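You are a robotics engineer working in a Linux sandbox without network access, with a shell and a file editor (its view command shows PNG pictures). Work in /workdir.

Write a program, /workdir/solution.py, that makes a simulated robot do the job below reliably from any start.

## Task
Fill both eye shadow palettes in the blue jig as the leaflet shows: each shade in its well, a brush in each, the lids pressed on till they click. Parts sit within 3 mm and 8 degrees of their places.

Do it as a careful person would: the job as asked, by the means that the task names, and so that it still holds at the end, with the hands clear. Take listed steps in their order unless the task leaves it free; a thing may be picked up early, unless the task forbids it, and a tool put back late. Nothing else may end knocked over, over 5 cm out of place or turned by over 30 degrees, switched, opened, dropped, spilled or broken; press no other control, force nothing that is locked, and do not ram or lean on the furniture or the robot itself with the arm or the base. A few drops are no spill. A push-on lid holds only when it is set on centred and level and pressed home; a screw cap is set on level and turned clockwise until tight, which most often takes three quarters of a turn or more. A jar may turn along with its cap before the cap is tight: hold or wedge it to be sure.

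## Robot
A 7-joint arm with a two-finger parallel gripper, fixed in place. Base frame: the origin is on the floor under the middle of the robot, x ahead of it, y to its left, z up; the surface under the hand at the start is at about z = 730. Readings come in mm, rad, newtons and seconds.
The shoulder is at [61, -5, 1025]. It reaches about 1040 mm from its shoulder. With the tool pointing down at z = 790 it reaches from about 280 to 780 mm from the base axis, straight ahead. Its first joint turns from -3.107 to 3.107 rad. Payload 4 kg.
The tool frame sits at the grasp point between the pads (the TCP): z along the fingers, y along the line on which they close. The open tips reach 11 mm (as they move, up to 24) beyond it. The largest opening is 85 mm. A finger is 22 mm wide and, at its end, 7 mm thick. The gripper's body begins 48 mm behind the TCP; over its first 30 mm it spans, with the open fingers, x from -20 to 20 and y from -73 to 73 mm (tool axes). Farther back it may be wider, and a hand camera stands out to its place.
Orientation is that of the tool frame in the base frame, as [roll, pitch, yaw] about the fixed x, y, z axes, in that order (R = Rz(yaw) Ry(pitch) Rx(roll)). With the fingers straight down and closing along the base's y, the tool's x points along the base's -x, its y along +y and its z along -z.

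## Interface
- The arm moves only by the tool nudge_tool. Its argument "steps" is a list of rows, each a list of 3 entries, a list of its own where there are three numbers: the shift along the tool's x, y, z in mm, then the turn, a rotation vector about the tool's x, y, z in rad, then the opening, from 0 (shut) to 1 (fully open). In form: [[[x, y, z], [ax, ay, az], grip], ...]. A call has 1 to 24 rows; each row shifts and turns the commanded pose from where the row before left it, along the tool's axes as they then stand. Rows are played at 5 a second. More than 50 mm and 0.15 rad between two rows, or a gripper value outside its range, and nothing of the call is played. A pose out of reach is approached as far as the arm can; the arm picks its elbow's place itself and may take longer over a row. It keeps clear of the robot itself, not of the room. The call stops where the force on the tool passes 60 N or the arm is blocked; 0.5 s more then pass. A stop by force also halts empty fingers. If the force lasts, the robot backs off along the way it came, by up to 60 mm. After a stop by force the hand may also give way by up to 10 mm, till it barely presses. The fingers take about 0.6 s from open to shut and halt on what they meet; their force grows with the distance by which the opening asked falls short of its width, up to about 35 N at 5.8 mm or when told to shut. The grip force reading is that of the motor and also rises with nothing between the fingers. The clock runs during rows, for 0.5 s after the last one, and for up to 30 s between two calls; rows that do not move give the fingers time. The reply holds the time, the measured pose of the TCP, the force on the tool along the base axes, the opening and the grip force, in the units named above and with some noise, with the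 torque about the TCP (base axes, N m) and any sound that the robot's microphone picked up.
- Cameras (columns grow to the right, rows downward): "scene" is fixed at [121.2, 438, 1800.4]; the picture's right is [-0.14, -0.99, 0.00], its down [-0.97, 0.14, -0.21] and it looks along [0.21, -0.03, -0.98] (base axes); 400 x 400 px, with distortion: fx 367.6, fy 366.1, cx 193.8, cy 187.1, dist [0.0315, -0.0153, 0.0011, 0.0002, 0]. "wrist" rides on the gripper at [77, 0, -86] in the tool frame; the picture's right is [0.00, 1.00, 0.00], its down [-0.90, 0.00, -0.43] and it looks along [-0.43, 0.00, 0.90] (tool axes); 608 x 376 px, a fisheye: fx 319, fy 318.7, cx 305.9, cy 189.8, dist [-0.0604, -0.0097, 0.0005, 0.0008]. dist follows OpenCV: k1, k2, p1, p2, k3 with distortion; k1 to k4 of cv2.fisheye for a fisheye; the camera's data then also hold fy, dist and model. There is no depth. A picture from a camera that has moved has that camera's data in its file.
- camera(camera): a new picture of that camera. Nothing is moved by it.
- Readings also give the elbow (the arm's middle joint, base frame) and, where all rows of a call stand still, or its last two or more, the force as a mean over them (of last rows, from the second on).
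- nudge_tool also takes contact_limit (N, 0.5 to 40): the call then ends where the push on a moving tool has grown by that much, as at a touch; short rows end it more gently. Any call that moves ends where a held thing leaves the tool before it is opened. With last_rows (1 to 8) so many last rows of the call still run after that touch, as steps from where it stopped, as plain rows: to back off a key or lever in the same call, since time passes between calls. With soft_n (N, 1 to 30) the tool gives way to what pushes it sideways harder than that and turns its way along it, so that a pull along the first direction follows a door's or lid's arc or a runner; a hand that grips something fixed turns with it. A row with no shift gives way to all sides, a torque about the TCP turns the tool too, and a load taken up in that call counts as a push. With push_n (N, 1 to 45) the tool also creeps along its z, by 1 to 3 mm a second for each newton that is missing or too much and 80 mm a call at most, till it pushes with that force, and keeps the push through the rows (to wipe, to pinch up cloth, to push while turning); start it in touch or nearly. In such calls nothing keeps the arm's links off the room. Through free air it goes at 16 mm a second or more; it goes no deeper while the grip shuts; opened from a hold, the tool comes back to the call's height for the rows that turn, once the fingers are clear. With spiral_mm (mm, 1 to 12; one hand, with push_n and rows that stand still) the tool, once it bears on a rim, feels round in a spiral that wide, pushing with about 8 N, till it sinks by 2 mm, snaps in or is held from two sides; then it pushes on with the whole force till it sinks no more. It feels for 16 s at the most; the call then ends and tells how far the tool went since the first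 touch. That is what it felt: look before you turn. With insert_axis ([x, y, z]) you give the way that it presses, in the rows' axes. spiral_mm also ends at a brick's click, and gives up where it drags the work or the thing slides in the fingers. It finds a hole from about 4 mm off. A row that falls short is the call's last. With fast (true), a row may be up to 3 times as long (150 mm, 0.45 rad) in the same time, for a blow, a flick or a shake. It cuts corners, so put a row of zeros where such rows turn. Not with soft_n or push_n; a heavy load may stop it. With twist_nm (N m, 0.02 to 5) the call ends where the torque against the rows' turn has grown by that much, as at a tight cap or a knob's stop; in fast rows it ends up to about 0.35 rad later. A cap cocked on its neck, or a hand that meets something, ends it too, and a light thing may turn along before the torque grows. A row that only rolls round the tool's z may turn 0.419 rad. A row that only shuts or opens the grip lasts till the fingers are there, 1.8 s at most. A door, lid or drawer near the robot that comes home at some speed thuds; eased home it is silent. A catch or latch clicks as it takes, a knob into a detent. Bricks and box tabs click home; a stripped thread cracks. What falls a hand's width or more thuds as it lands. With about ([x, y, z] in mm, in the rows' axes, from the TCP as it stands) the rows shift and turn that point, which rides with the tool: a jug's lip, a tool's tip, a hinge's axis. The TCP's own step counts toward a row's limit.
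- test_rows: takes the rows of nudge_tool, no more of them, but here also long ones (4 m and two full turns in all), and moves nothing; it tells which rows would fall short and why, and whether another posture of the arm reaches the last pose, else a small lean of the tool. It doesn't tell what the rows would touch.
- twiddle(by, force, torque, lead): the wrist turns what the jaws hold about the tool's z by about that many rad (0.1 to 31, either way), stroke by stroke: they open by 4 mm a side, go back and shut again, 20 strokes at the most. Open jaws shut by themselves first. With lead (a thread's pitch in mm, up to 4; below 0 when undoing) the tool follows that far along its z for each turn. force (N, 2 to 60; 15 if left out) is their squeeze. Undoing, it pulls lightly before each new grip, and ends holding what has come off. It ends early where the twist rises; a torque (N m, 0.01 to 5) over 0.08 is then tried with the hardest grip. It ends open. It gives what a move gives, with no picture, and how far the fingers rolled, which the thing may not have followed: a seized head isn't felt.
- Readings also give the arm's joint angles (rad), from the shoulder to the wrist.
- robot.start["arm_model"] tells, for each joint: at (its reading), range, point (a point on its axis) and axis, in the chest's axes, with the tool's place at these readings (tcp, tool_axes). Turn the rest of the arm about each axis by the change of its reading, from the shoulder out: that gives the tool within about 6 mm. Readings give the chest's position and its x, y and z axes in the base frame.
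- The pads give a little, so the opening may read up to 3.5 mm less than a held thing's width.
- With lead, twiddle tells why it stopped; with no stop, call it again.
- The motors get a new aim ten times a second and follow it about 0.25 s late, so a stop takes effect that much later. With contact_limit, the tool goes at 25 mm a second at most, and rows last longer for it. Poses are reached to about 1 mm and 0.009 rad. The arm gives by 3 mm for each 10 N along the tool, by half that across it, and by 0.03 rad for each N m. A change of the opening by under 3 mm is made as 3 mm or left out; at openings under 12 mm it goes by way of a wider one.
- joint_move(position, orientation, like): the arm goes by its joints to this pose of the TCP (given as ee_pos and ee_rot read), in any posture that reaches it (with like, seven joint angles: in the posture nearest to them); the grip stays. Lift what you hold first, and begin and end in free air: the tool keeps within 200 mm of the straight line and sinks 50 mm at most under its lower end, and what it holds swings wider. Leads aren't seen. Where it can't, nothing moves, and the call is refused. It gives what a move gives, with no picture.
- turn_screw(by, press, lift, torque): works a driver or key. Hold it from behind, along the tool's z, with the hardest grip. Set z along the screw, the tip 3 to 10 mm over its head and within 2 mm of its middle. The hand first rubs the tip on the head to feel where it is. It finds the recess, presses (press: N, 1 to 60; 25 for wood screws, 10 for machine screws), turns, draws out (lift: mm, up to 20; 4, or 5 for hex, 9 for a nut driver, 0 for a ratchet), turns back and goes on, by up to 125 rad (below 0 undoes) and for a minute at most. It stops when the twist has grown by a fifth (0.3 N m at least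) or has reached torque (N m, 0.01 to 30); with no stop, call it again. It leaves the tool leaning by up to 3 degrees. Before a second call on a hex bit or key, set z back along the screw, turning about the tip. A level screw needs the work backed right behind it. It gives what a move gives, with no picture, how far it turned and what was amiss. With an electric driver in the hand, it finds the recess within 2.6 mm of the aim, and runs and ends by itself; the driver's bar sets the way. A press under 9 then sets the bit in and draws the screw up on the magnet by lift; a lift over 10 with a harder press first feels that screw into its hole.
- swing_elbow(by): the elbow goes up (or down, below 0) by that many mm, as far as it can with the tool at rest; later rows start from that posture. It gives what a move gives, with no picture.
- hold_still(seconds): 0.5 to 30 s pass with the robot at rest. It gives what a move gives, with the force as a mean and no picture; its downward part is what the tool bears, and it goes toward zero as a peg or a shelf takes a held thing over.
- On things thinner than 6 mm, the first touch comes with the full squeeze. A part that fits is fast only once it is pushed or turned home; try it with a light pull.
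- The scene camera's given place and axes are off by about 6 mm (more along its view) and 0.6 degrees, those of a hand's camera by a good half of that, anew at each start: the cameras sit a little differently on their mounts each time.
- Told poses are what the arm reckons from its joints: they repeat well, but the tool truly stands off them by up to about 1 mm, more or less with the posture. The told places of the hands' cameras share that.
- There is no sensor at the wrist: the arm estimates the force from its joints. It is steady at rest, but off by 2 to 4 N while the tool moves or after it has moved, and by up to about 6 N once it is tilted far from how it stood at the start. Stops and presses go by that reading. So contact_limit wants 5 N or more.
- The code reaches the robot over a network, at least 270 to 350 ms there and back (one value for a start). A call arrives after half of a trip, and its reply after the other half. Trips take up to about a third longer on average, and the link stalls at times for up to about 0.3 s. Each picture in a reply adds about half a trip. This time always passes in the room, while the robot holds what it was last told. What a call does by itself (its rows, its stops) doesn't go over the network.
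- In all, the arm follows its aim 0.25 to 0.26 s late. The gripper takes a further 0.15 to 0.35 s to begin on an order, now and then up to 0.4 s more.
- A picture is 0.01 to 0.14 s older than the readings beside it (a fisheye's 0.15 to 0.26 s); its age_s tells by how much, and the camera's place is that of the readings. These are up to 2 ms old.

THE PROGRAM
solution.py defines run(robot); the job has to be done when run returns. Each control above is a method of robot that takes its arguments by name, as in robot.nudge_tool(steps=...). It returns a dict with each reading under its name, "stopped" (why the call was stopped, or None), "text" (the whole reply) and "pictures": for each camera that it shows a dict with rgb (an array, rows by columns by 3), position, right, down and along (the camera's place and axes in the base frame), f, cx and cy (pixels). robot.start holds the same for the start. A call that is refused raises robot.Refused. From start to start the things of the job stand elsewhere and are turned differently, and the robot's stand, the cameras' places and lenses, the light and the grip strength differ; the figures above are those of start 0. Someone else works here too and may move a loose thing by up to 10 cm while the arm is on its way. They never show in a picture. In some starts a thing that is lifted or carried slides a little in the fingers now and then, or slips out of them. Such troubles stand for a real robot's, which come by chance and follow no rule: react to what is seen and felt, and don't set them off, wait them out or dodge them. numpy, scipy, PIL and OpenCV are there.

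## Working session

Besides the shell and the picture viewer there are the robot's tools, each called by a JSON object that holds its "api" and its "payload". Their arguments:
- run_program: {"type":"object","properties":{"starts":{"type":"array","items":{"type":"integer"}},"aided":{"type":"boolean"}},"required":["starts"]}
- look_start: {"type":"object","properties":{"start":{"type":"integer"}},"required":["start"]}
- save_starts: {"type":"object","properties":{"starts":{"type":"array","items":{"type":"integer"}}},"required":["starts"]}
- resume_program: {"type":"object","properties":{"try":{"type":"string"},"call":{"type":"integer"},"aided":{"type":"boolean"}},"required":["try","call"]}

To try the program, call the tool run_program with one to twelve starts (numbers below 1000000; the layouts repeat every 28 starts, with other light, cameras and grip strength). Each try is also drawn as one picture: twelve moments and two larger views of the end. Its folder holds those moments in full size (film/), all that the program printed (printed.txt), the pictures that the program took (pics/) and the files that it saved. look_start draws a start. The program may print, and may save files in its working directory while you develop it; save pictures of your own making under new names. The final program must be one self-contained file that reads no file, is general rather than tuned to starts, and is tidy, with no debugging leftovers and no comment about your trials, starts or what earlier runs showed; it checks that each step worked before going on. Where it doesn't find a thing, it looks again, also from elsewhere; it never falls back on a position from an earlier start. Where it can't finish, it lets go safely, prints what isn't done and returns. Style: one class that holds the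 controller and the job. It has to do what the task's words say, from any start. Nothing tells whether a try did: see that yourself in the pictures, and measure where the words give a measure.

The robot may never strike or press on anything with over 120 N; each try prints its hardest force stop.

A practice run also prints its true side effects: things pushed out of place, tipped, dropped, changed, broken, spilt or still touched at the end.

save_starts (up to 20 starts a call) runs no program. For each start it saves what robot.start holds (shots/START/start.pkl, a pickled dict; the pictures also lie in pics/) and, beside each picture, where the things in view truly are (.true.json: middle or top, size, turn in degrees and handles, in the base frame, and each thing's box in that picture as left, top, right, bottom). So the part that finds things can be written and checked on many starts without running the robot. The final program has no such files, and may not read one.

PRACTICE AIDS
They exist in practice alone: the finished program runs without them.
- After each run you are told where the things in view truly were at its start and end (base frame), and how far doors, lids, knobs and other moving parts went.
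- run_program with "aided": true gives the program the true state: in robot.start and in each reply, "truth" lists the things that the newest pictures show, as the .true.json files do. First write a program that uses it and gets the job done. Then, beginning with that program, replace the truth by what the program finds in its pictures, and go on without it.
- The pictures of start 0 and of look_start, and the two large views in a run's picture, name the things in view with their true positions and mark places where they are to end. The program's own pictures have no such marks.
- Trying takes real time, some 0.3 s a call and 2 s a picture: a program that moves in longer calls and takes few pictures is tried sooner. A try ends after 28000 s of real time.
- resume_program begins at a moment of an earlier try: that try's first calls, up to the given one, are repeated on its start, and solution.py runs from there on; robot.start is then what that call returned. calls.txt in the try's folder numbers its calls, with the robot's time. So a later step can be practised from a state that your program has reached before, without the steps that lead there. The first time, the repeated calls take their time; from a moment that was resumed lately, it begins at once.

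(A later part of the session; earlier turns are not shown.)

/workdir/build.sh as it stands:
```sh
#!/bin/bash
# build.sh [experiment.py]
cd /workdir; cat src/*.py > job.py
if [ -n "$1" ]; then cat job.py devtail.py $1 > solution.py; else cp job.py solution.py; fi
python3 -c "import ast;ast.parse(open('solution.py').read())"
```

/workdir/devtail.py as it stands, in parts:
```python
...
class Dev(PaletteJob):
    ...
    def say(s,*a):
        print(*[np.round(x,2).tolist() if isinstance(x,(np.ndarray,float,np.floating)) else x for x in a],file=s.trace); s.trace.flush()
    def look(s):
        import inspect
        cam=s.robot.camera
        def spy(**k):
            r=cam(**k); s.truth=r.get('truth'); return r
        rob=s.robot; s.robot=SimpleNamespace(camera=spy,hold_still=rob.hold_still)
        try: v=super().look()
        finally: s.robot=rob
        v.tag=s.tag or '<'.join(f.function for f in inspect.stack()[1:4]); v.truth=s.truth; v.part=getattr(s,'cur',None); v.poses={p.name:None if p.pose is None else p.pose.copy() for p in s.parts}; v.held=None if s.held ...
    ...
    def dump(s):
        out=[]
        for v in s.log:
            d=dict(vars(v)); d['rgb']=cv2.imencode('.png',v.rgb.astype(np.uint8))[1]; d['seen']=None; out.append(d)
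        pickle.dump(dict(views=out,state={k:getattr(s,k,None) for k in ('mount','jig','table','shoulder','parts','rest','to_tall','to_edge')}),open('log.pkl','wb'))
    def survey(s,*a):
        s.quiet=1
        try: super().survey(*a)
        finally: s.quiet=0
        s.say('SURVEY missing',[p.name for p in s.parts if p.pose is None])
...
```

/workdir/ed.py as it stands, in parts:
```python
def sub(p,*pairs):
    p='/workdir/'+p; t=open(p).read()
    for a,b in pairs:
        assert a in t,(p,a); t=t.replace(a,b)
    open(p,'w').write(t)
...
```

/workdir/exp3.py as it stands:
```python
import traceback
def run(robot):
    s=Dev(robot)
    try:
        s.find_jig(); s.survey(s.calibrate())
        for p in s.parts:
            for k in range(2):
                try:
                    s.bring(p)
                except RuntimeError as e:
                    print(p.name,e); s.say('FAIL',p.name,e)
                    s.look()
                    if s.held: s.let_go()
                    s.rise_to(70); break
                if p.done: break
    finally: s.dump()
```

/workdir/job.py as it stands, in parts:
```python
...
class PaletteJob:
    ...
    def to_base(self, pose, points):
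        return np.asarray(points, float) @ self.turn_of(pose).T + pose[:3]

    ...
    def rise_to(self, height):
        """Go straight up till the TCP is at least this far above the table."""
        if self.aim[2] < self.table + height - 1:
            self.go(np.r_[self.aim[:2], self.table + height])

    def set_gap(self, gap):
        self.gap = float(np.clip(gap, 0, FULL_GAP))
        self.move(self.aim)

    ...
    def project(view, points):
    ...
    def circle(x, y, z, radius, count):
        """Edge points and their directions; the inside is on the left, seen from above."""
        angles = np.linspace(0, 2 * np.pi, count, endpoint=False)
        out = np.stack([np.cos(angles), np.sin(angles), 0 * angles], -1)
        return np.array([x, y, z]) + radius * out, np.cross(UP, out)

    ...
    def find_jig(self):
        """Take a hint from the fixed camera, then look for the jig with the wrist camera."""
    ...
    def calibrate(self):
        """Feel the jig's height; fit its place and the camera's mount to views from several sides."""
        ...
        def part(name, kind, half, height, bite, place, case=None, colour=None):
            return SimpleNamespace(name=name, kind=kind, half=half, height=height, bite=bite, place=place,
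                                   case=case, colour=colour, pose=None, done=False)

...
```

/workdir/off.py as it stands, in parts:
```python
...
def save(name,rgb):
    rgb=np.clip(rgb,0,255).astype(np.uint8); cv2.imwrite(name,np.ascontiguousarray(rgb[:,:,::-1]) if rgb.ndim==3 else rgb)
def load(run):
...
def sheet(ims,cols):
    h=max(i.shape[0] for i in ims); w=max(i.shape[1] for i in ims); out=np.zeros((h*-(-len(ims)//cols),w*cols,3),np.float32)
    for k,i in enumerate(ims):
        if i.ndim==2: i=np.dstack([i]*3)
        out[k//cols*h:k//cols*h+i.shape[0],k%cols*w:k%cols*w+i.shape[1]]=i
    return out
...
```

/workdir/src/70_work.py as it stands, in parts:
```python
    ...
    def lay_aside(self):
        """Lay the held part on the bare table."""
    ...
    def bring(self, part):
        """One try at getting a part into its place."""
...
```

```bash
cd /workdir && cat src/70_work.py; cat ed.py st.py tr.sh off.py
```

```text
    # ------------------------------------------------------------------ taking and placing

    def goal_of(self, part):
        frame = self.jig if part.case is None else part.case.pose
        return np.r_[self.to_base(frame, part.place), 0, 0, frame[5]]

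    def note_grip(self, part):
        """Keep a part's pose as it lies in the hand."""
        self.held = SimpleNamespace(part=part, offset=(part.pose[:3] - self.tcp) @ self.axes,
                                    turn=self.axes.T @ self.turn_of(part.pose))

    def held_pose(self):
        return np.r_[self.tcp + self.axes @ self.held.offset,
                     Rotation.from_matrix(self.axes @ self.held.turn).as_euler("xyz")]

    def hand_for(self, pose):
        """The hand's point, heading and lean that bring the held part to a pose."""
        heading, lean = self.heading_and_lean(self.turn_of(pose) @ self.held.turn.T, 0.0)
        point = pose[:3] - self.hand_axes(heading, lean) @ self.held.offset
        return point, self.unwind(heading, point), lean

    def easier_way_round(self, pose):
        """Of a pose and its half turn, the one that the arm brings the held part to more easily."""
        poses = [pose, pose + [0, 0, 0, 0, 0, np.pi]]
        hands = np.array([np.r_[self.hand_for(option)] for option in poses])
        twist = np.abs(hands[:, 3] - self.unwind(self.jig[5], self.jig))
        return poses[int(np.argmin(self.hazard(hands) + twist))]

    def check_grip(self):
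        if self.opening < 2 * self.held.part.half[1] - 4.8:
            raise RuntimeError("it is not in the fingers")

    def approach(self, part):
        """Bring the open hand over a part, looking for it anew till it is where it was thought to be."""
        for _ in range(4):
            grip = self.plan_grip(part)
            self.gap = min(grip.gap + 6, FULL_GAP)
            long = part.kind != "pan"
            above = grip.point + (50 if long else 26) * UP - (12 if long else 0) * self.unit(grip.heading)
            self.rise_to(above[2] - self.table)
            self.travel(self.within_reach(above, grip.heading, grip.lean), grip.heading, grip.lean)
            view = self.look()
            expected = part.pose
            chart = self.chart([view], expected, (130 + part.half[0],) * 2, 2)
            placed = [other for other in self.parts if other.done and other.kind == part.kind]
            part.pose = self.spot(part, chart, [view], placed, expected)
            if part.pose is None:
                raise RuntimeError("it is no longer where it was")
            if part.kind == "case":
                part.pose = self.face_case(view, part.pose)
            better = self.plan_grip(part)
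            if np.linalg.norm(part.pose[:2] - expected[:2]) < 12 and (
                    not long or abs(self.wrap(part.pose[5] - expected[5], np.pi)) < 0.2):
                if np.linalg.norm(better.point - grip.point) > 12 or abs(better.heading - grip.heading) > 0.3:
                    self.travel(better.point + (self.aim[2] - better.point[2]) * UP, better.heading, better.lean)
                return better
        raise RuntimeError("it could not be seen clearly")

    def pick(self, part):
        """Take a part and lift it to the carrying height. Tells whether the grip is a rough one."""
        grip = self.approach(part)
        self.gap = min(grip.gap, FULL_GAP)
        self.go(grip.point + (part.height + 3) * UP, grip.heading, grip.lean, rest=3)
        self.trim(0.8)
        if self.feel_down(grip.point, 7.0, 2.0):
            if self.tcp[2] - grip.point[2] > part.height - part.bite - 2.5:
                raise RuntimeError("a finger landed on something")
            self.go(self.aim + 1.2 * UP)
        self.set_gap(2 * part.half[1] - 8)
        if part.kind == "pan":
            part.pose[5] = self.heading
        if not grip.rough:
            part.pose[:3] -= (part.pose[:3] - self.tcp) @ self.axes[:, 1] * self.axes[:, 1]
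            part.pose[5] += self.wrap(self.heading - part.pose[5], np.pi)
        self.note_grip(part)
        self.check_grip()
        self.go(self.aim + (self.table + CARRY_HEIGHT - part.pose[2]) * UP)
        self.check_grip()
        return grip.rough

    def carry(self, pose):
        """Bring the held part over a pose."""
        point, heading, lean = self.hand_for(np.r_[pose[:2], self.table + CARRY_HEIGHT, pose[3:]])
        self.travel(point, heading, lean)
        self.check_grip()

    def let_go(self):
        """Open a little and rise clear."""
        part, self.held = self.held.part, None
        self.set_gap(max(self.opening, 2 * part.half[1]) + 7)
        self.go(self.aim + (28 if part.kind == "pan" else 50) * UP)

    def lay_aside(self):
        """Lay the held part on the bare table."""
        part = self.held.part
        pose = self.easier_way_round(self.free_place(part))
        self.carry(pose)
        self.go(self.aim - (CARRY_HEIGHT - 14) * UP)
        self.feel_down(self.aim - 20 * UP, step=1.2)
        part.pose = pose
        self.let_go()

    def measure_grip(self):
        """See how the part lies in the fingers over the jig."""
        part = self.held.part
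        slack = {"pan": [2, 2, 0.3, 0.01, 0.05, 0], "brush": [3, 2, 0.5, 0, 0.05, 0.03]}.get(
            part.kind, [4, 2, 1.5, 0, 0.05, 0.03])
        pose, share = self.fit([self.look()], self.outline_of(part, True), self.held_pose(), slack, (12, 6, 3, 2))
        if share < 0.45:
            raise RuntimeError("it is not seen in the fingers")
        part.pose = pose
        self.note_grip(part)

    def place(self, part):
        """Lower the held part into its place and let go."""
        goal = self.goal_of(part)
        if part.kind != "case":
            goal = self.easier_way_round(goal)
        self.carry(goal)
        for _ in range(4):
            self.measure_grip()
            point, heading, lean = self.hand_for(goal)
            if part.kind == "brush":
                self.settle(point + BRUSH_DROP * UP, heading, lean)
                break
            self.settle(point + (LEAD_IN[part.kind] + 3.5) * UP, heading, lean)
            self.feel_down(point - 4 * UP)
            self.check_grip()
            if self.tcp[2] - point[2] < LEAD_IN[part.kind] - 1.5:
                break
            self.go(self.aim + 10 * UP)
        else:
            raise RuntimeError("it does not go into its place")
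        part.pose = self.goal_of(part)
        self.let_go()

    def check_place(self, part, views):
        """Tell whether a part sits in its place; a case's measured pose is kept."""
        goal = self.goal_of(part)
        slack = [2, 2, 0, 0.1, 0.1, 0] if part.kind == "pan" else [2, 2, 0, 0, 0, 0.02]
        pose, share = self.fit(views, self.outline_of(part, True), goal, slack, (8, 4, 2, 2))
        if part.kind == "case":
            part.pose = pose
        return (share > 0.45 and np.linalg.norm(pose[:3] - goal[:3]) < 1.8 and np.hypot(*pose[3:5]) < 0.09
                and abs(pose[5] - goal[5]) < 0.025)

    def press_lid(self, lid):
        """Press a lid home with the shut fingers; tells whether it clicked."""
        top = self.goal_of(lid)[:3] + LID_HEIGHT * UP
        self.gap = 0.0
        self.go(top + (self.tip_length(0) + 10) * UP, lean=0.0)
        self.feel_down(self.aim - 16 * UP)
        for force in (24, 36, 45):
            self.move(self.aim, rest=8, push_n=force)
            clicked = "snap" in self.reply["text"]
            if clicked:
                break
        self.move(self.aim + 90 * UP, step=30, rest=4)
        self.trim(1.0)
        return clicked

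    def bring(self, part):
        """One try at getting a part into its place."""
        if part.pose is None:
            self.survey()
            if part.pose is None:
                raise RuntimeError("it was not found")
        if self.pick(part):
            self.lay_aside()
            return
        self.place(part)
        if part.kind == "lid":
            self.press_lid(part)
        part.done = self.check_place(part, [self.look()])
        if not part.done:
            raise RuntimeError("it does not sit in its place")
def sub(p,*pairs):
    p='/workdir/'+p; t=open(p).read()
    for a,b in pairs:
        assert a in t,(p,a); t=t.replace(a,b)
    open(p,'w').write(t)
def cut(p,a,b,new):
    p='/workdir/'+p; t=open(p).read(); i=t.index(a); j=t.index(b,i) if b else len(t); open(p,'w').write(t[:i]+new+t[j:])
#!/usr/bin/env python3
# st.py RUN: one line per try of a part
import sys,re
for r in sys.argv[1:]:
    print('==',r); line=''; tag=''
    for l in open(f'/workdir/runs/{r}/trace.txt'):
        n=lambda s:[float(x) for x in re.findall(r'-?\d+\.?\d*(?:e-?\d+)?',s)]
        if l.startswith('BRING'):
            if line: print(line)
            line=l[6:].strip().replace(' of the','').replace(' case','').replace(' pan','')[:11].ljust(11)
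        elif l.startswith('LOOK'): tag=l.split()[2].split('<')[0]; idx=l.split()[1]; first=True
        elif l.startswith(('FAIL','SURVEY','NOTE')): line+=' !'+l.strip()[:90]
        elif l.startswith('  fit') and line and tag not in('approach',):
            a=n(l.split(']',1)[1]); line+=f" {tag[:1]}{idx}({a[6]:.1f},{a[7]:.1f},{a[8]:.1f} t{a[3]:.1f},{a[4]:.1f} s{a[9]:.2f})"
        elif l.startswith('  grip') and line:
            a=n(l); g=f" l{a[4]:.2f}{'R' if 'True' in l else ''}"
            if abs(a[4])>0.01 and g not in line: line+=g
        elif 'stopped in' in l and line: line+=' T%.1f'%n(l.split('err')[1])[2]
    print(line)
#!/bin/bash
# tr.sh RUN PATTERN [N]: compact trace from a line on
grep -m1 -A${3:-30} -- "$2" runs/$1/trace.txt | sed -E "s/ q \[[^]]*\]//; s/, / /g; s/stopped in row ([0-9]+): the force on the tool changed.*/TOUCH\1/; s/<run.*//" | cut -c1-190
import sys; sys.path.insert(0,'/workdir')
import pickle, glob, time, numpy as np, cv2
from types import SimpleNamespace
import job
from job import *
np.set_printoptions(precision=2,suppress=True,linewidth=200)
def save(name,rgb):
    rgb=np.clip(rgb,0,255).astype(np.uint8); cv2.imwrite(name,np.ascontiguousarray(rgb[:,:,::-1]) if rgb.ndim==3 else rgb)
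def load(run):
    d=pickle.load(open(f'/workdir/runs/{run}/log.pkl','rb'))
    s=PaletteJob(SimpleNamespace(start=pickle.load(open('/workdir/shots/0/start.pkl','rb'))))
    for k,v in d['state'].items():
        if v is not None: setattr(s,k,v)
    V=[]
    for v in d['views']:
        v=SimpleNamespace(**v); v.rgb=cv2.imdecode(v.rgb,1).astype(np.float32); v.seen=np.ones(v.rgb.shape[:2],np.uint8)
        s.place_camera(v,s.mount); s.mask_hand(v); V.append(v)
    return s,V
def sheet(ims,cols):
    h=max(i.shape[0] for i in ims); w=max(i.shape[1] for i in ims); out=np.zeros((h*-(-len(ims)//cols),w*cols,3),np.float32)
    for k,i in enumerate(ims):
        if i.ndim==2: i=np.dstack([i]*3)
        out[k//cols*h:k//cols*h+i.shape[0],k%cols*w:k%cols*w+i.shape[1]]=i
    return out
def up(v): return v.rgb[::-1,::-1]
```

```bash
cd /workdir && python3 - <<'E'
from ed import *
sub('devtail.py',("SimpleNamespace(camera=spy)","SimpleNamespace(camera=spy,hold_still=rob.hold_still)"))
E
./build.sh exp3.py; ls runs
```

```text
002_start8
003_start8
004_start8
005_start8
006_start0
006_start13
006_start3
006_start9
007_start1
007_start13
007_start16
007_start2
007_start4
007_start5
007_start6
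007_start7
008_start1
009_start1
010_start0
010_start16
010_start3
010_start9
```

{"api": "run_program", "payload": {"starts": [0], "aided": true}}

```text
start 0: the program ran to its end; ended at 599 s after 355 calls; force stops 0; side effects: none; picture: runs/011_start0/film.png
truly, at the start (base frame, mm): white palette case middle [121.0, 548.0, 735.0], turned -42.0 degrees; cream eye shadow middle [493.0, 300.0, 734.0], turned 163.0 degrees; gold eye shadow middle [533.0, 546.0, 734.0], turned -15.0 degrees; orange eye shadow middle [436.0, 285.0, 734.0], turned 40.0 degrees; pink eye shadow middle [431.0, 219.0, 734.0], turned 176.0 degrees; red eye shadow middle [552.0, 94.0, 734.0], turned 138.0 degrees; brown eye shadow middle [555.0, 188.0, 734.0], turned 127.0 degrees; double-ended brush middle [291.0, 330.0, 743.0], turned -50.0 degrees; black palette case middle [174.0, 624.0, 735.0], turned -44.0 degrees; grey eye shadow middle [555.0, 335.0, 734.0], turned -44.0 degrees; green eye shadow middle [781.0, 329.0, 734.0], turned 177.0 degrees; teal eye shadow middle [585.0, 482.0, 734.0], turned -103.0 degrees; blue eye shadow middle [628.0, 352.0, 734.0], turned -74.0 degrees; purple eye shadow middle [404.0, 647.0, 734.0], turned 103.0 degrees; black eye shadow middle [474.0, 613.0, 734.0], turned -159.0 degrees; double-ended brush middle [322.0, 355.0, 743.0], turned -50.0 degrees
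truly, at the end (base frame, mm): white palette case middle [379.0, 442.0, 741.0], turned -45.0 degrees; cream eye shadow middle [332.0, 502.0, 746.0], turned 163.0 degrees; gold eye shadow middle [354.0, 481.0, 746.0], turned -60.0 degrees; orange eye shadow middle [375.0, 460.0, 746.0], turned 39.0 degrees; pink eye shadow middle [396.0, 438.0, 746.0], turned 176.0 degrees; red eye shadow middle [417.0, 418.0, 746.0], turned 138.0 degrees; brown eye shadow middle [438.0, 397.0, 746.0], turned 126.0 degrees; double-ended brush middle [431.0, 496.0, 746.0], turned -45.0 degrees; black palette case middle [442.0, 506.0, 741.0], turned -45.0 degrees; grey eye shadow middle [395.0, 566.0, 746.0], turned -44.0 degrees; green eye shadow middle [417.0, 545.0, 746.0], turned -91.0 degrees; teal eye shadow middle [438.0, 524.0, 746.0], turned -148.0 degrees; blue eye shadow middle [459.0, 502.0, 746.0], turned -82.0 degrees; purple eye shadow middle [480.0, 481.0, 746.0], turned 164.0 degrees; black eye shadow middle [502.0, 460.0, 746.0], turned 140.0 degrees; double-ended brush middle [368.0, 432.0, 746.0], turned -45.0 degrees
lid of the white case it is not in the fingers
```

```bash
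cd /workdir && ./st.py 011_start0; ./tr.sh 011_start0 "BRING lid of the black" 70
```

```text
== 011_start0
 !SURVEY missing []
black       m13(0.1,-0.3,-0.8 t-0.2,-0.1 s0.98) T3.0 b14(-0.3,0.0,0.0 t0.0,0.0 s0.92)
white       m16(-0.2,0.1,-0.3 t0.0,-0.2 s0.93) T3.6 b17(0.3,0.4,0.0 t0.0,0.0 s0.95)
grey        m19(-0.6,0.3,-0.0 t0.1,1.2 s1.00) b20(-0.1,-0.2,0.0 t0.1,0.8 s1.00)
green       l-0.32 m22(-0.6,0.3,-0.0 t0.1,0.4 s1.00) T5.0 b23(0.1,0.1,0.0 t-0.7,0.6 s1.00)
teal        m25(-0.5,0.2,-0.1 t-0.0,1.5 s0.96) T4.0 b26(0.7,0.3,0.0 t0.7,0.2 s1.00)
blue        m28(-0.4,0.2,-0.1 t0.1,1.0 s0.98) T4.2 b29(-0.1,0.1,0.0 t0.2,0.6 s1.00)
purple      l-0.08 m31(-0.1,-0.2,-0.0 t0.1,0.8 s0.98) T4.3 b32(0.4,0.2,0.0 t0.0,0.3 s1.00)
black       l0.16 m34(0.1,-0.3,-0.0 t0.2,0.7 s1.00) T4.1 b35(-0.4,0.3,0.0 t0.1,1.0 s1.00)
cream       m37(-0.0,0.2,-0.0 t0.1,-0.7 s0.85) T4.2 b38(-0.3,-0.1,0.0 t0.7,0.7 s1.00)
gold        l0.08 m40(-0.2,0.5,-0.0 t-0.3,1.3 s0.95) T4.3 b41(-0.0,-0.2,0.0 t0.2,0.9 s1.00)
orange      m43(-0.1,0.1,-0.0 t-0.1,1.0 s1.00) T4.3 b44(0.4,0.5,0.0 t-0.1,0.5 s1.00)
pink        m46(-0.1,0.1,-0.0 t-0.1,0.7 s0.95) T4.0 b47(-0.1,-0.3,0.0 t0.5,0.3 s1.00)
red         m49(-0.3,0.2,-0.0 t0.1,1.4 s0.96) T4.4 b50(0.0,-0.1,0.0 t-0.1,0.8 s1.00)
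brown       m52(0.4,-0.3,0.0 t0.1,-0.1 s0.65) T4.1 b53(-0.5,0.3,0.0 t0.1,0.6 s0.99)
brush black m55(0.3,-0.2,0.1 t0.2,0.2 s0.89) b56(1.4,0.6,0.0 t0.0,0.0 s0.93)
brush white m58(0.1,0.2,0.0 t-0.1,0.6 s0.86) b59(0.2,0.5,0.0 t0.0,0.0 s0.94)
lid black   l-0.64 m61(0.5,-0.8,-0.6 t0.2,-0.2 s1.00) T4.9 T6.8 !NOTE click True b62(-0.2,0.6,0.0 t0.0,0.0 s0.99)
lid white   T4.4 !FAIL lid of the white case it is not in the fingers
BRING lid of the black case
  grip [411.19 799.0 754.37] -133.81 -0.64 68.0 False
  mv 541.4 [417.46 803.09 804.37] h -133.81 l -0.64 err [-0.36 0.11 0.83] [-0.08 -0.06] F [0.8 -2.0 0.1] o 74.3 0.2  
LOOK 60 approach<pick<bring
  fit [60] lid [410.07 794.92 730.56] [0.0 0.0 46.06] moved [3.15 0.31 0.0] share 0.51
  grip [412.93 797.89 754.37] -133.94 -0.64 68.0 False
  mv 545.5 [412.93 797.89 768.37] h -133.94 l -0.64 err [-0.63 -0.19 0.83] [0.12 -0.11] F [0.9 -1.5 -0.4] o 68.4 0.1  
  mv 547.9 [412.93 797.89 754.37] h -133.94 l -0.64 err [0.07 0.01 0.03] [0.1 -0.06] F [1.1 -1.8 1.1] o 68.4 0.0  
  mv 550.0 [412.93 797.89 754.37] h -133.94 l -0.64 err [0.07 -0.09 -0.17] [0.1 -0.06] F [1.1 -1.7 0.7] o 56.0 34.0  
  mv 551.3 [412.93 797.89 782.37] h -133.94 l -0.64 err [0.67 -0.29 -0.27] [0.12 -0.11] F [0.7 -2.1 -0.2] o 56.0 34.1  
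  mv 554.9 [438.34 509.56 782.2] h -44.87 l -0.64 err [-0.34 0.04 1.0] [-0.01 -0.17] F [2.4 0.5 0.0] o 56.0 34.3  
LOOK 61 measure_grip<place<bring
  fit [61] lid [442.26 505.94 758.26] [0.19 -0.2 134.79] moved [0.51 -0.81 -0.6] share 1.0
  mv 558.6 [437.76 510.42 774.28] h -44.77 l -0.64 err [-0.16 0.48 0.42] [-0.23 -0.2] F [1.6 0.1 0.2] o 56.0 33.8  
  mv 560.3 [437.76 510.42 774.28] h -44.77 l -0.64 err [-0.16 -0.92 -0.18] [0.03 0.02] F [2.8 -1.0 0.1] o 56.0 34.1  
  mv 562.0 [437.76 510.42 774.28] h -44.77 l -0.64 err [-0.26 0.18 -0.38] [0.03 0.02] F [2.3 -0.8 0.4] o 56.0 33.5  
  mv 565.5 [437.76 510.42 762.78] h -44.77 l -0.64 err [0.84 -0.32 4.92] [-0.02 -0.38] F [2.2 -1.0 2.7] o 56.0 33.7 TOUCH13
  mv 567.3 [438.6 510.1 767.7] h -44.77 l -0.64 err [-0.8 0.3 0.3] [-0.08 -0.09] F [2.7 0.4 2.1] o 63.2 0.1  
  mv 568.6 [438.6 510.1 817.7] h -44.77 l -0.64 err [-0.4 0.1 -0.2] [-0.02 0.02] F [1.8 0.2 0.7] o 63.2 0.0  
  mv 570.6 [441.25 506.66 787.26] h -44.77 l 0.0 err [-0.45 1.04 -0.16] [-0.01 0.11] F [0.2 -1.2 0.1] o 0.0 27.9  
  mv 574.9 [441.25 506.66 771.26] h -44.77 l 0.0 err [-0.15 0.54 6.84] [-0.01 -0.0] F [-0.1 -2.2 1.5] o 0.0 24.7 TOUCH17
  mv 577.5 [441.1 507.2 778.1] h -44.77 l 0.0 err [0.3 -0.5 -1.7] [-0.01 -0.0] F [-5.4 -10.1 23.3] o 0.0 24.6  ['heard: snap']
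  mv 579.8 [441.1 507.2 868.1] h -44.77 l 0.0 err [-0.1 0.1 -17.5] [-0.01 -0.0] F [1.3 -1.0 0.0] o 0.0 27.8 the arm fell short 
NOTE click True
LOOK 62 bring<bring
  fit [62] lid [441.05 507.3 742.56] [0.0 0.0 315.01] moved [-0.2 0.64 0.0] share 0.99
BRING lid of the white case
  grip [223.02 685.42 752.81] -45.71 0.0 68.0 False
  mv 584.1 [213.56 689.13 802.81] h -45.71 l 0.0 err [-0.66 -0.73 0.59] [0.13 0.17] F [2.6 -2.9 -0.9] o 74.3 0.0  
LOOK 63 approach<pick<bring
  fit [63] lid [229.24 678.07 730.56] [0.0 0.0 -46.1] moved [0.65 -1.6 0.0] share 0.5
  grip [222.31 685.28 752.81] -46.1 0.0 68.0 False
  mv 588.1 [222.31 685.28 766.81] h -46.1 l 0.0 err [-0.51 -0.28 0.39] [0.05 -0.11] F [0.6 -1.9 0.1] o 68.4 0.0  
  mv 590.9 [222.31 685.28 752.81] h -46.1 l 0.0 err [-0.01 0.02 4.39] [0.11 -0.11] F [1.2 -2.2 3.0] o 68.4 0.3 TOUCH8
  mv 591.9 [222.3 685.3 758.4] h -46.1 l 0.0 err [-0.1 0.3 -0.0] [0.11 -0.11] F [1.3 -2.5 0.9] o 68.4 0.1  
  mv 593.4 [222.3 685.3 758.4] h -46.1 l 0.0 err [-0.4 0.8 3.6] [0.11 -0.17] F [0.3 -3.4 3.1] o 48.4 0.6  
FAIL lid of the white case it is not in the fingers
LOOK 64 run<<module><_run_code
  mv 597.7 [222.3 685.3 758.4] h -46.1 l 0.0 err [-0.4 0.6 3.6] [0.11 -0.11] F [0.6 -2.1 0.0] o 63.2 0.2  
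  mv 599.0 [222.3 685.3 808.4] h -46.1 l 0.0 err [-0.6 -0.1 0.2] [0.11 -0.17] F [0.8 -1.6 -0.8] o 63.2 0.0  
```

View /workdir/runs/011_start0/film.png

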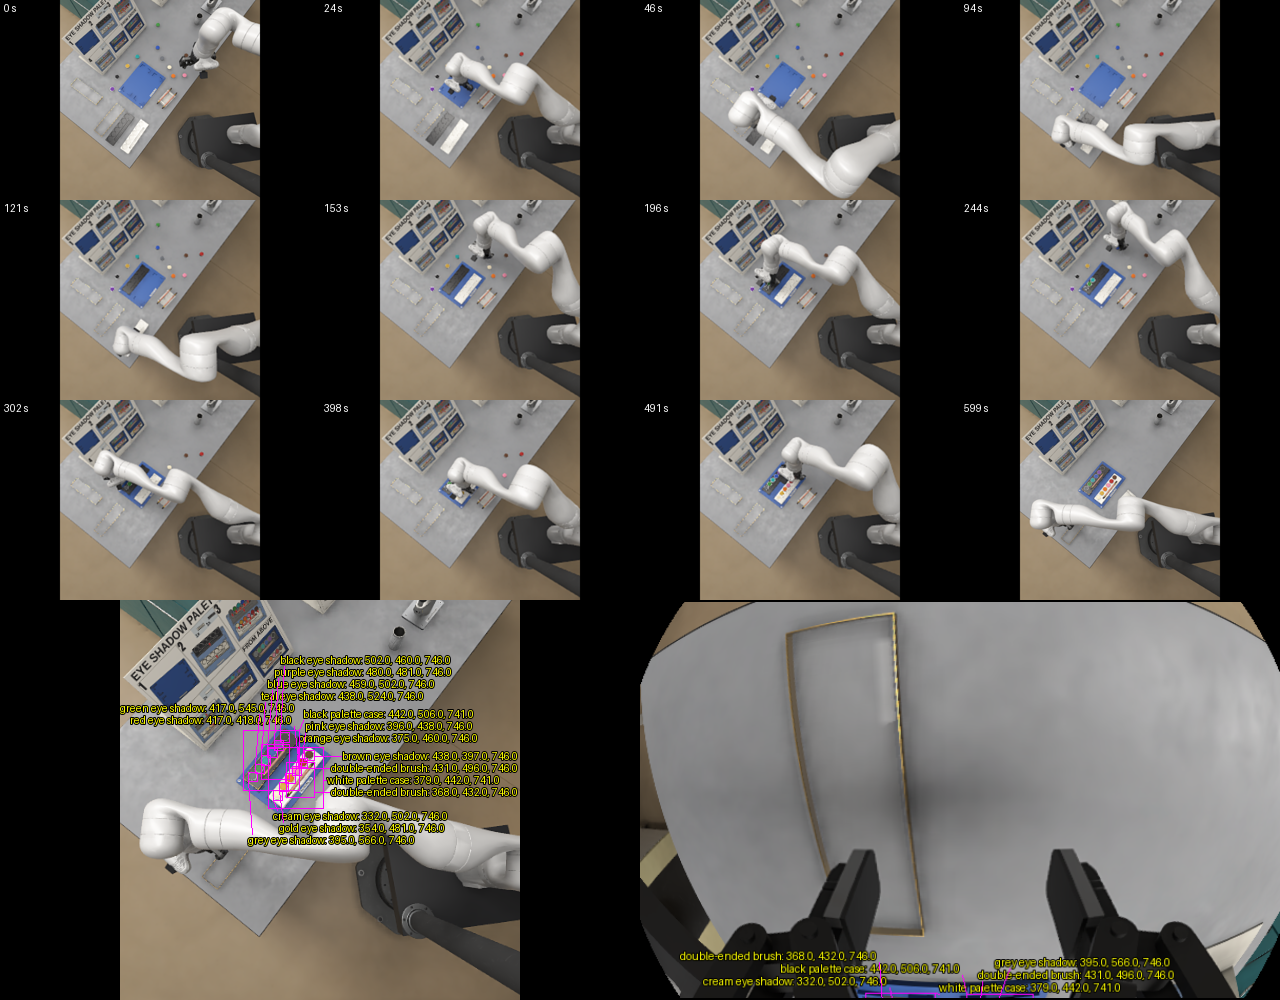

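```bash
cd /workdir && cat > tmp/t13.py <<'E'
import sys; sys.path.insert(0,'/workdir')
from off import *
s,V=load(sys.argv[1])
ims=[]
for i in map(int,sys.argv[2:]):
    v=V[i]; im=np.ascontiguousarray(v.rgb.copy())
    for p in s.parts:
        q=v.poses.get(p.name)
        if q is not None and p.kind=='lid':
            c=np.array([(a*96,b*28,5) for a,b in((-1,-1),(1,-1),(1,1),(-1,1),(-1,-1))],float)
            pts=np.vstack([np.linspace(c[k],c[k+1],12) for k in range(4)])
            for x in s.project(v,s.to_base(q,pts)): cv2.circle(im,(int(x[0]),int(x[1])),1,(255,0,0),-1)
    ims.append(im); print(i,v.tag,{k:np.round(q,1).tolist() for k,q in v.poses.items() if 'lid' in k and q is not None})
save('tmp/a.png',sheet(ims,2))
E
python3 tmp/t13.py 011_start0 6 7 60 63
```

```text
6 look_from<calibrate<run {}
7 look_from<survey<survey {}
60 approach<pick<bring {'lid of the black case': [408.3, 796.0, 730.6, 0.0, 0.0, 0.8], 'lid of the white case': [230.0, 678.3, 730.6, 0.0, 0.0, -0.8]}
63 approach<pick<bring {'lid of the black case': [441.3, 506.7, 742.6, 0.0, 0.0, 5.5], 'lid of the white case': [230.0, 678.3, 730.6, 0.0, 0.0, -0.8]}
```

View /workdir/tmp/a.png

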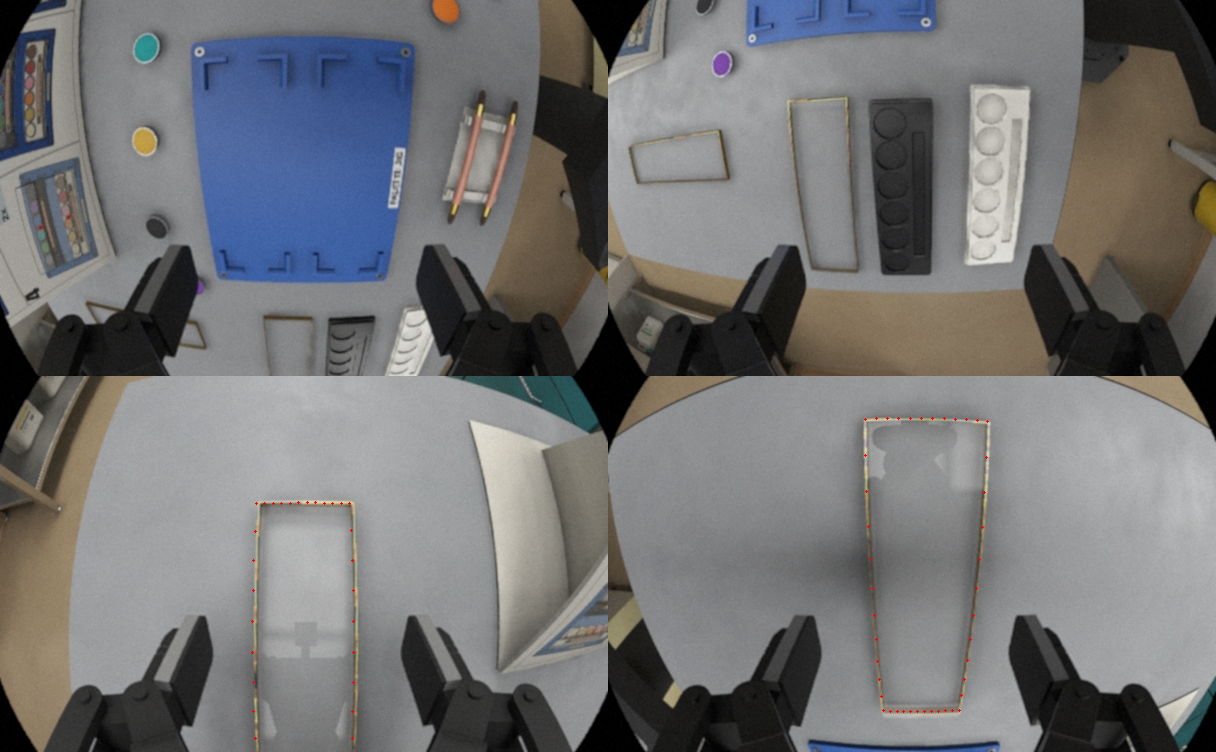

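```bash
cd /workdir && python3 - <<'E'
from ed import *
sub('src/70_work.py',("""            if self.tcp[2] - grip.point[2] > part.height - part.bite - 2.5:
""","""            if self.tcp[2] - grip.point[2] > 1.5:
"""))
open('exp3.py','w').write('''import traceback
def run(robot):
    s=Dev(robot)
    try:
        s.find_jig(); s.survey(s.calibrate())
        for p in s.parts:
            for k in range(4):
                try:
                    s.bring(p)
                except RuntimeError as e:
                    print(p.name,e); s.say('FAIL',p.name,e)
                    s.look()
                    if s.held and s.opening>2*p.half[1]-4.8:
                        s.rise_to(55); s.lay_aside()
                    s.held=None
                    s.set_gap(s.opening+7)
                    s.rise_to(70); p.pose=None
                if p.done: break
            else: break
    finally: s.dump()
''')
E
./build.sh exp3.py; cat tmp/t11.py; python3 tmp/t11.py 011_start0
```

```text
import sys; sys.path.insert(0,'/workdir')
from off import *
from scipy.optimize import least_squares
def dims(s,views,make,d0,pose,names,free=(0,1,5)):
    d=np.array(d0,float); pose=pose.copy(); free=list(free)
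    for reach in (5,3,2,2):
        F=[]
        for v in views:
            parts=make(d)(s.to_local(pose,v.origin)); allp=np.vstack([p[0] for p in parts])
            pts,e,n,c=s.find_edges(v,pose,make(d),reach)
            idx=np.array([np.abs(allp-p).sum(1).argmin() for p in pts],int); F.append((idx[c],e[c],n[c]))
        def res(x):
            p=pose.copy(); p[free]+=x[len(d):-1]*np.array([1,1,1,.01,.01,.01])[free]
            return np.concatenate([((s.project(v,s.to_base(p,np.vstack([q[0] for q in make(x[:len(d)])(s.to_local(pose,v.origin))])[i]))-e)*n).sum(1)+x[-1] for v,(i,e,n) in zip(views,F) if len(i)]+[(x[:len(d)]-d0)*.3])
        r=least_squares(res,np.r_[d,np.zeros(len(free)+1)],loss='cauchy',f_scale=.4); d=r.x[:len(d)]; pose[free]+=r.x[len(d):-1]*np.array([1,1,1,.01,.01,.01])[free]
    print(dict(zip(names.split(),d.round(2).tolist())),'swell %.2f'%r.x[-1],'med %.2f'%np.median(np.abs(r.fun)),len(r.fun),s.to_local(s.jig,pose[:3]))
    return pose
def box(s,L,W,prof,eye,inner=False):
    prof=np.array(prof); P=[];D=[]
    p,d=s.box_outline((96,28),prof,eye,5,inner); p=p.copy()
    ends=np.abs(d[:,1])>.5; p[ends,0]+=np.sign(p[ends,0])*(L-96); p[~ends,1]+=np.sign(p[~ends,1])*(W-28); return p,d
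if __name__=='__main__':
  s,V=load(sys.argv[1])
  for n in ('black','white'):
    name=f'lid of the {n} case'; k=[v.index for v in V if v.part==name and v.tag.startswith('app')][0]
    mk=lambda d:lambda eye:[box(s,d[0],d[1],[(o,h) for o in(0,-d[3]) for h in(0,d[2])],eye,i)+(GOLD,) for i in(0,1)]
    dims(s,[v for v in V[1:19]+[V[k]] if v.poses[name] is None or True],mk,[96,28,10,1.4],V[k+1].poses[name]*0+V[k].poses[name],'L W H wall')
    name=f'{n} case'; vs=[v for v in V[17:50] if v.tag.startswith(('bring','meas'))]; pose=vs[-1].poses[name]
    mk=lambda d:lambda eye:[box(s,d[0],d[1],[(0,0),(0,d[2]),(-d[3],10)],eye)+(-BLUE,)]
    pose=dims(s,vs,mk,[96,28,6,2.2],pose,'L W ledge inset')
    for p in s.parts:
        if p.done and p.case is not None and p.case.name==name and p.kind!='lid':
            later=[v for v in V[:55] if v.index>max(u.index for u in V if u.part==p.name)-1 and v.tag.startswith(('bring','meas'))]
            q,sh=s.fit(later,s.outline_of(p,True),p.pose,[2,2,2,0,0,0 if p.kind=='pan' else .02],(5,3,2)); print('   ',p.name,s.to_local(pose,q[:3]),round(sh,2))
{'L': 96.26, 'W': 28.9, 'H': 8.47, 'wall': 1.49} swell -0.72 med 0.40 1119 [-226.84  226.81    0.  ]
{'L': 95.96, 'W': 27.98, 'ledge': 5.33, 'inset': 2.6} swell -0.40 med 0.37 1800 [-0.1  44.92  6.  ]
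    grey pan [-74.58   9.46   5.81] 0.82
    green pan [-44.61   9.98   5.41] 0.93
    teal pan [-14.09   9.77   5.3 ] 0.99
    blue pan [15.67  9.14  5.44] 0.98
    purple pan [45.34  9.64  5.46] 0.98
    black pan [75.13  9.07  6.16] 0.89Traceback (most recent call last):
  File "/workdir/tmp/t11.py", line 34, in <module>
    q,sh=s.fit(later,s.outline_of(p,True),p.pose,[2,2,2,0,0,0 if p.kind=='pan' else .02],(5,3,2)); print('   ',p.name,s.to_local(pose,q[:3]),round(sh,2))
         ~~~~~^^^^^^^^^^^^^^^^^^^^^^^^^^^^^^^^^^^^^^^^^^^^^^^^^^^^^^^^^^^^^^^^^^^^^^^^^^^^^^^^^^^
  File "/workdir/job.py", line 452, in fit
    clear = np.concatenate([part[3] for part in found])
ValueError: need at least one array to concatenate
```

{"api": "run_program", "payload": {"starts": [3,9,13,16], "aided": true}}

```text
start 3: the program ran to its end; ended at 267 s after 144 calls; force stops 0; side effects: none; picture: runs/012_start3/film.png
truly, at the start (base frame, mm): white palette case middle [117.0, 365.0, 735.0], turned 133.0 degrees; cream eye shadow middle [461.0, 471.0, 734.0], turned 122.0 degrees; gold eye shadow middle [666.0, 96.0, 734.0], turned 171.0 degrees; orange eye shadow middle [773.0, 220.0, 734.0], turned 90.0 degrees; pink eye shadow middle [374.0, 80.0, 734.0], turned 29.0 degrees; red eye shadow middle [728.0, 42.0, 734.0], turned 174.0 degrees; brown eye shadow middle [541.0, 170.0, 734.0], turned 162.0 degrees; double-ended brush middle [258.0, 233.0, 743.0], turned -63.0 degrees; black palette case middle [152.0, 448.0, 735.0], turned -43.0 degrees; grey eye shadow middle [636.0, 294.0, 734.0], turned 169.0 degrees; green eye shadow middle [586.0, 224.0, 734.0], turned -46.0 degrees; teal eye shadow middle [561.0, -2.0, 734.0], turned 158.0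 degrees; blue eye shadow middle [567.0, 278.0, 734.0], turned -148.0 degrees; purple eye shadow middle [560.0, 365.0, 734.0], turned 141.0 degrees; black eye shadow middle [678.0, 164.0, 734.0], turned -57.0 degrees; double-ended brush middle [294.0, 251.0, 743.0], turned -63.0 degrees
truly, at the end (base frame, mm): white palette case middle [378.0, 300.0, 741.0], turned -45.0 degrees; cream eye shadow middle [461.0, 471.0, 734.0], turned 122.0 degrees; gold eye shadow middle [666.0, 96.0, 734.0], turned 171.0 degrees; orange eye shadow middle [773.0, 220.0, 734.0], turned 90.0 degrees; pink eye shadow middle [374.0, 80.0, 734.0], turned 29.0 degrees; red eye shadow middle [728.0, 42.0, 734.0], turned 174.0 degrees; brown eye shadow middle [541.0, 170.0, 734.0], turned 162.0 degrees; double-ended brush middle [258.0, 233.0, 743.0], turned -63.0 degrees; black palette case middle [442.0, 364.0, 741.0], turned -45.0 degrees; grey eye shadow middle [636.0, 294.0, 734.0], turned 169.0 degrees; green eye shadow middle [586.0, 224.0, 734.0], turned -46.0 degrees; teal eye shadow middle [561.0, -2.0, 734.0], turned 158.0 degrees; blue eye shadow middle [567.0, 278.0, 734.0], turned -148.0 degrees; purple eye shadow middle [560.0, 365.0, 734.0], turned 141.0 degrees; black eye shadow middle [678.0, 164.0, 734.0], turned -57.0 degrees; double-ended brush middle [294.0, 251.0, 743.0], turned -63.0 degrees
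white case it is not in the fingers
white case it is no longer where it was
white case it is no longer where it was
white case it is no longer where it was

start 9: the program ran to its end; ended at 240 s after 119 calls; force stops 0; side effects: none; picture: runs/012_start9/film.png
truly, at the start (base frame, mm): white palette case middle [26.0, 627.0, 735.0], turned -38.0 degrees; cream eye shadow middle [456.0, 169.0, 734.0], turned 107.0 degrees; gold eye shadow middle [503.0, 564.0, 734.0], turned 34.0 degrees; orange eye shadow middle [464.0, 368.0, 734.0], turned 67.0 degrees; pink eye shadow middle [680.0, 351.0, 734.0], turned -95.0 degrees; red eye shadow middle [360.0, 363.0, 734.0], turned -47.0 degrees; brown eye shadow middle [650.0, 250.0, 734.0], turned 35.0 degrees; double-ended brush middle [191.0, 424.0, 743.0], turned -53.0 degrees; black palette case middle [92.0, 691.0, 735.0], turned -44.0 degrees; grey eye shadow middle [415.0, 269.0, 734.0], turned 44.0 degrees; green eye shadow middle [264.0, 342.0, 734.0], turned -174.0 degrees; teal eye shadow middle [563.0, 167.0, 734.0], turned 6.0 degrees; blue eye shadow middle [492.0, 433.0, 734.0], turned 11.0 degrees; purple eye shadow middle [559.0, 617.0, 734.0], turned -4.0 degrees; black eye shadow middle [488.0, 291.0, 734.0], turned 53.0 degrees; double-ended brush middle [223.0, 448.0, 743.0], turned -53.0 degrees
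truly, at the end (base frame, mm): white palette case middle [26.0, 627.0, 735.0], turned -38.0 degrees; cream eye shadow middle [456.0, 169.0, 734.0], turned 107.0 degrees; gold eye shadow middle [503.0, 564.0, 734.0], turned 34.0 degrees; orange eye shadow middle [464.0, 368.0, 734.0], turned 67.0 degrees; pink eye shadow middle [680.0, 351.0, 734.0], turned -95.0 degrees; red eye shadow middle [360.0, 363.0, 734.0], turned -47.0 degrees; brown eye shadow middle [650.0, 250.0, 734.0], turned 35.0 degrees; double-ended brush middle [191.0, 424.0, 743.0], turned -53.0 degrees; black palette case middle [372.0, 576.0, 741.0], turned -45.0 degrees; grey eye shadow middle [415.0, 269.0, 734.0], turned 44.0 degrees; green eye shadow middle [264.0, 342.0, 734.0], turned -174.0 degrees; teal eye shadow middle [563.0, 167.0, 734.0], turned 6.0 degrees; blue eye shadow middle [492.0, 433.0, 734.0], turned 11.0 degrees; purple eye shadow middle [559.0, 617.0, 734.0], turned -4.0 degrees; black eye shadow middle [488.0, 291.0, 734.0], turned 53.0 degrees; double-ended brush middle [223.0, 448.0, 743.0], turned -53.0 degrees
black case it is not in the fingers
black case it is no longer where it was
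black case it was not found
black case it is no longer where it was

start 13: the program ran to its end; ended at 648 s after 374 calls; force stops 0; side effects: none; picture: runs/012_start13/film.png
truly, at the start (base frame, mm): white palette case middle [100.0, 414.0, 735.0], turned -56.0 degrees; cream eye shadow middle [701.0, 91.0, 734.0], turned 36.0 degrees; gold eye shadow middle [307.0, 158.0, 734.0], turned -8.0 degrees; orange eye shadow middle [569.0, 139.0, 734.0], turned -142.0 degrees; pink eye shadow middle [551.0, -79.0, 734.0], turned 25.0 degrees; red eye shadow middle [532.0, 244.0, 734.0], turned -112.0 degrees; brown eye shadow middle [484.0, 6.0, 734.0], turned 141.0 degrees; double-ended brush middle [247.0, 248.0, 743.0], turned -31.0 degrees; black palette case middle [158.0, 488.0, 735.0], turned -43.0 degrees; grey eye shadow middle [568.0, 354.0, 734.0], turned 134.0 degrees; green eye shadow middle [574.0, 203.0, 734.0], turned 174.0 degrees; teal eye shadow middle [824.0, 231.0, 734.0], turned 40.0 degrees; blue eye shadow middle [613.0, 85.0, 734.0], turned -65.0 degrees; purple eye shadow middle [401.0, 152.0, 734.0], turned -179.0 degrees; black eye shadow middle [393.0, 69.0, 734.0], turned -43.0 degrees; double-ended brush middle [268.0, 283.0, 743.0], turned -31.0 degrees
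truly, at the end (base frame, mm): white palette case middle [378.0, 301.0, 741.0], turned -45.0 degrees; cream eye shadow middle [332.0, 361.0, 746.0], turned 36.0 degrees; gold eye shadow middle [353.0, 340.0, 746.0], turned -9.0 degrees; orange eye shadow middle [375.0, 319.0, 746.0], turned -142.0 degrees; pink eye shadow middle [396.0, 297.0, 746.0], turned 25.0 degrees; red eye shadow middle [417.0, 276.0, 746.0], turned -112.0 degrees; brown eye shadow middle [438.0, 255.0, 746.0], turned 142.0 degrees; double-ended brush middle [432.0, 353.0, 746.0], turned -45.0 degrees; black palette case middle [442.0, 365.0, 741.0], turned -45.0 degrees; grey eye shadow middle [396.0, 424.0, 746.0], turned -1.0 degrees; green eye shadow middle [417.0, 403.0, 746.0], turned 173.0 degrees; teal eye shadow middle [438.0, 382.0, 746.0], turned 128.0 degrees; blue eye shadow middle [460.0, 361.0, 746.0], turned -65.0 degrees; purple eye shadow middle [481.0, 340.0, 746.0], turned -179.0 degrees; black eye shadow middle [502.0, 318.0, 746.0], turned -42.0 degrees; double-ended brush middle [368.0, 290.0, 746.0], turned -45.0 degrees

start 16: the program ran to its end; ended at 480 s after 273 calls; force stops 0; side effects: none; picture: runs/012_start16/film.png
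truly, at the start (base frame, mm): white palette case middle [368.0, 533.0, 735.0], turned -99.0 degrees; cream eye shadow middle [426.0, 42.0, 734.0], turned 21.0 degrees; gold eye shadow middle [345.0, 162.0, 734.0], turned -132.0 degrees; orange eye shadow middle [667.0, -18.0, 734.0], turned -5.0 degrees; pink eye shadow middle [529.0, -9.0, 734.0], turned -59.0 degrees; red eye shadow middle [676.0, 200.0, 734.0], turned -46.0 degrees; brown eye shadow middle [475.0, -116.0, 734.0], turned 149.0 degrees; double-ended brush middle [338.0, 323.0, 743.0], turned -86.0 degrees; black palette case middle [470.0, 513.0, 735.0], turned -91.0 degrees; grey eye shadow middle [348.0, 29.0, 734.0], turned -99.0 degrees; green eye shadow middle [657.0, 130.0, 734.0], turned 17.0 degrees; teal eye shadow middle [411.0, -86.0, 734.0], turned -146.0 degrees; blue eye shadow middle [762.0, -33.0, 734.0], turned -179.0 degrees; purple eye shadow middle [674.0, 274.0, 734.0], turned -158.0 degrees; black eye shadow middle [527.0, 46.0, 734.0], turned 59.0 degrees; double-ended brush middle [378.0, 325.0, 743.0], turned -86.0 degrees
truly, at the end (base frame, mm): white palette case middle [480.0, 245.0, 741.0], turned -90.0 degrees; cream eye shadow middle [426.0, 42.0, 734.0], turned 21.0 degrees; gold eye shadow middle [345.0, 162.0, 734.0], turned -132.0 degrees; orange eye shadow middle [667.0, -18.0, 734.0], turned -5.0 degrees; pink eye shadow middle [529.0, -9.0, 734.0], turned -59.0 degrees; red eye shadow middle [676.0, 200.0, 734.0], turned -46.0 degrees; brown eye shadow middle [475.0, -116.0, 734.0], turned 149.0 degrees; double-ended brush middle [338.0, 323.0, 743.0], turned -86.0 degrees; black palette case middle [571.0, 240.0, 744.0], turned -90.0 degrees; grey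 eye shadow middle [465.0, 408.0, 734.0], turned -83.0 degrees; green eye shadow middle [657.0, 130.0, 734.0], turned 17.0 degrees; teal eye shadow middle [411.0, -86.0, 734.0], turned -146.0 degrees; blue eye shadow middle [762.0, -33.0, 734.0], turned -179.0 degrees; purple eye shadow middle [674.0, 274.0, 734.0], turned -158.0 degrees; black eye shadow middle [527.0, 46.0, 734.0], turned 59.0 degrees; double-ended brush middle [378.0, 325.0, 743.0], turned -86.0 degrees
grey pan a move was stopped (stopped in row 5: the held thing left the tool; the commanded pose is now the measured one)
grey pan it does not go into its place
grey pan it does not go into its place
grey pan it does not go into its place
```

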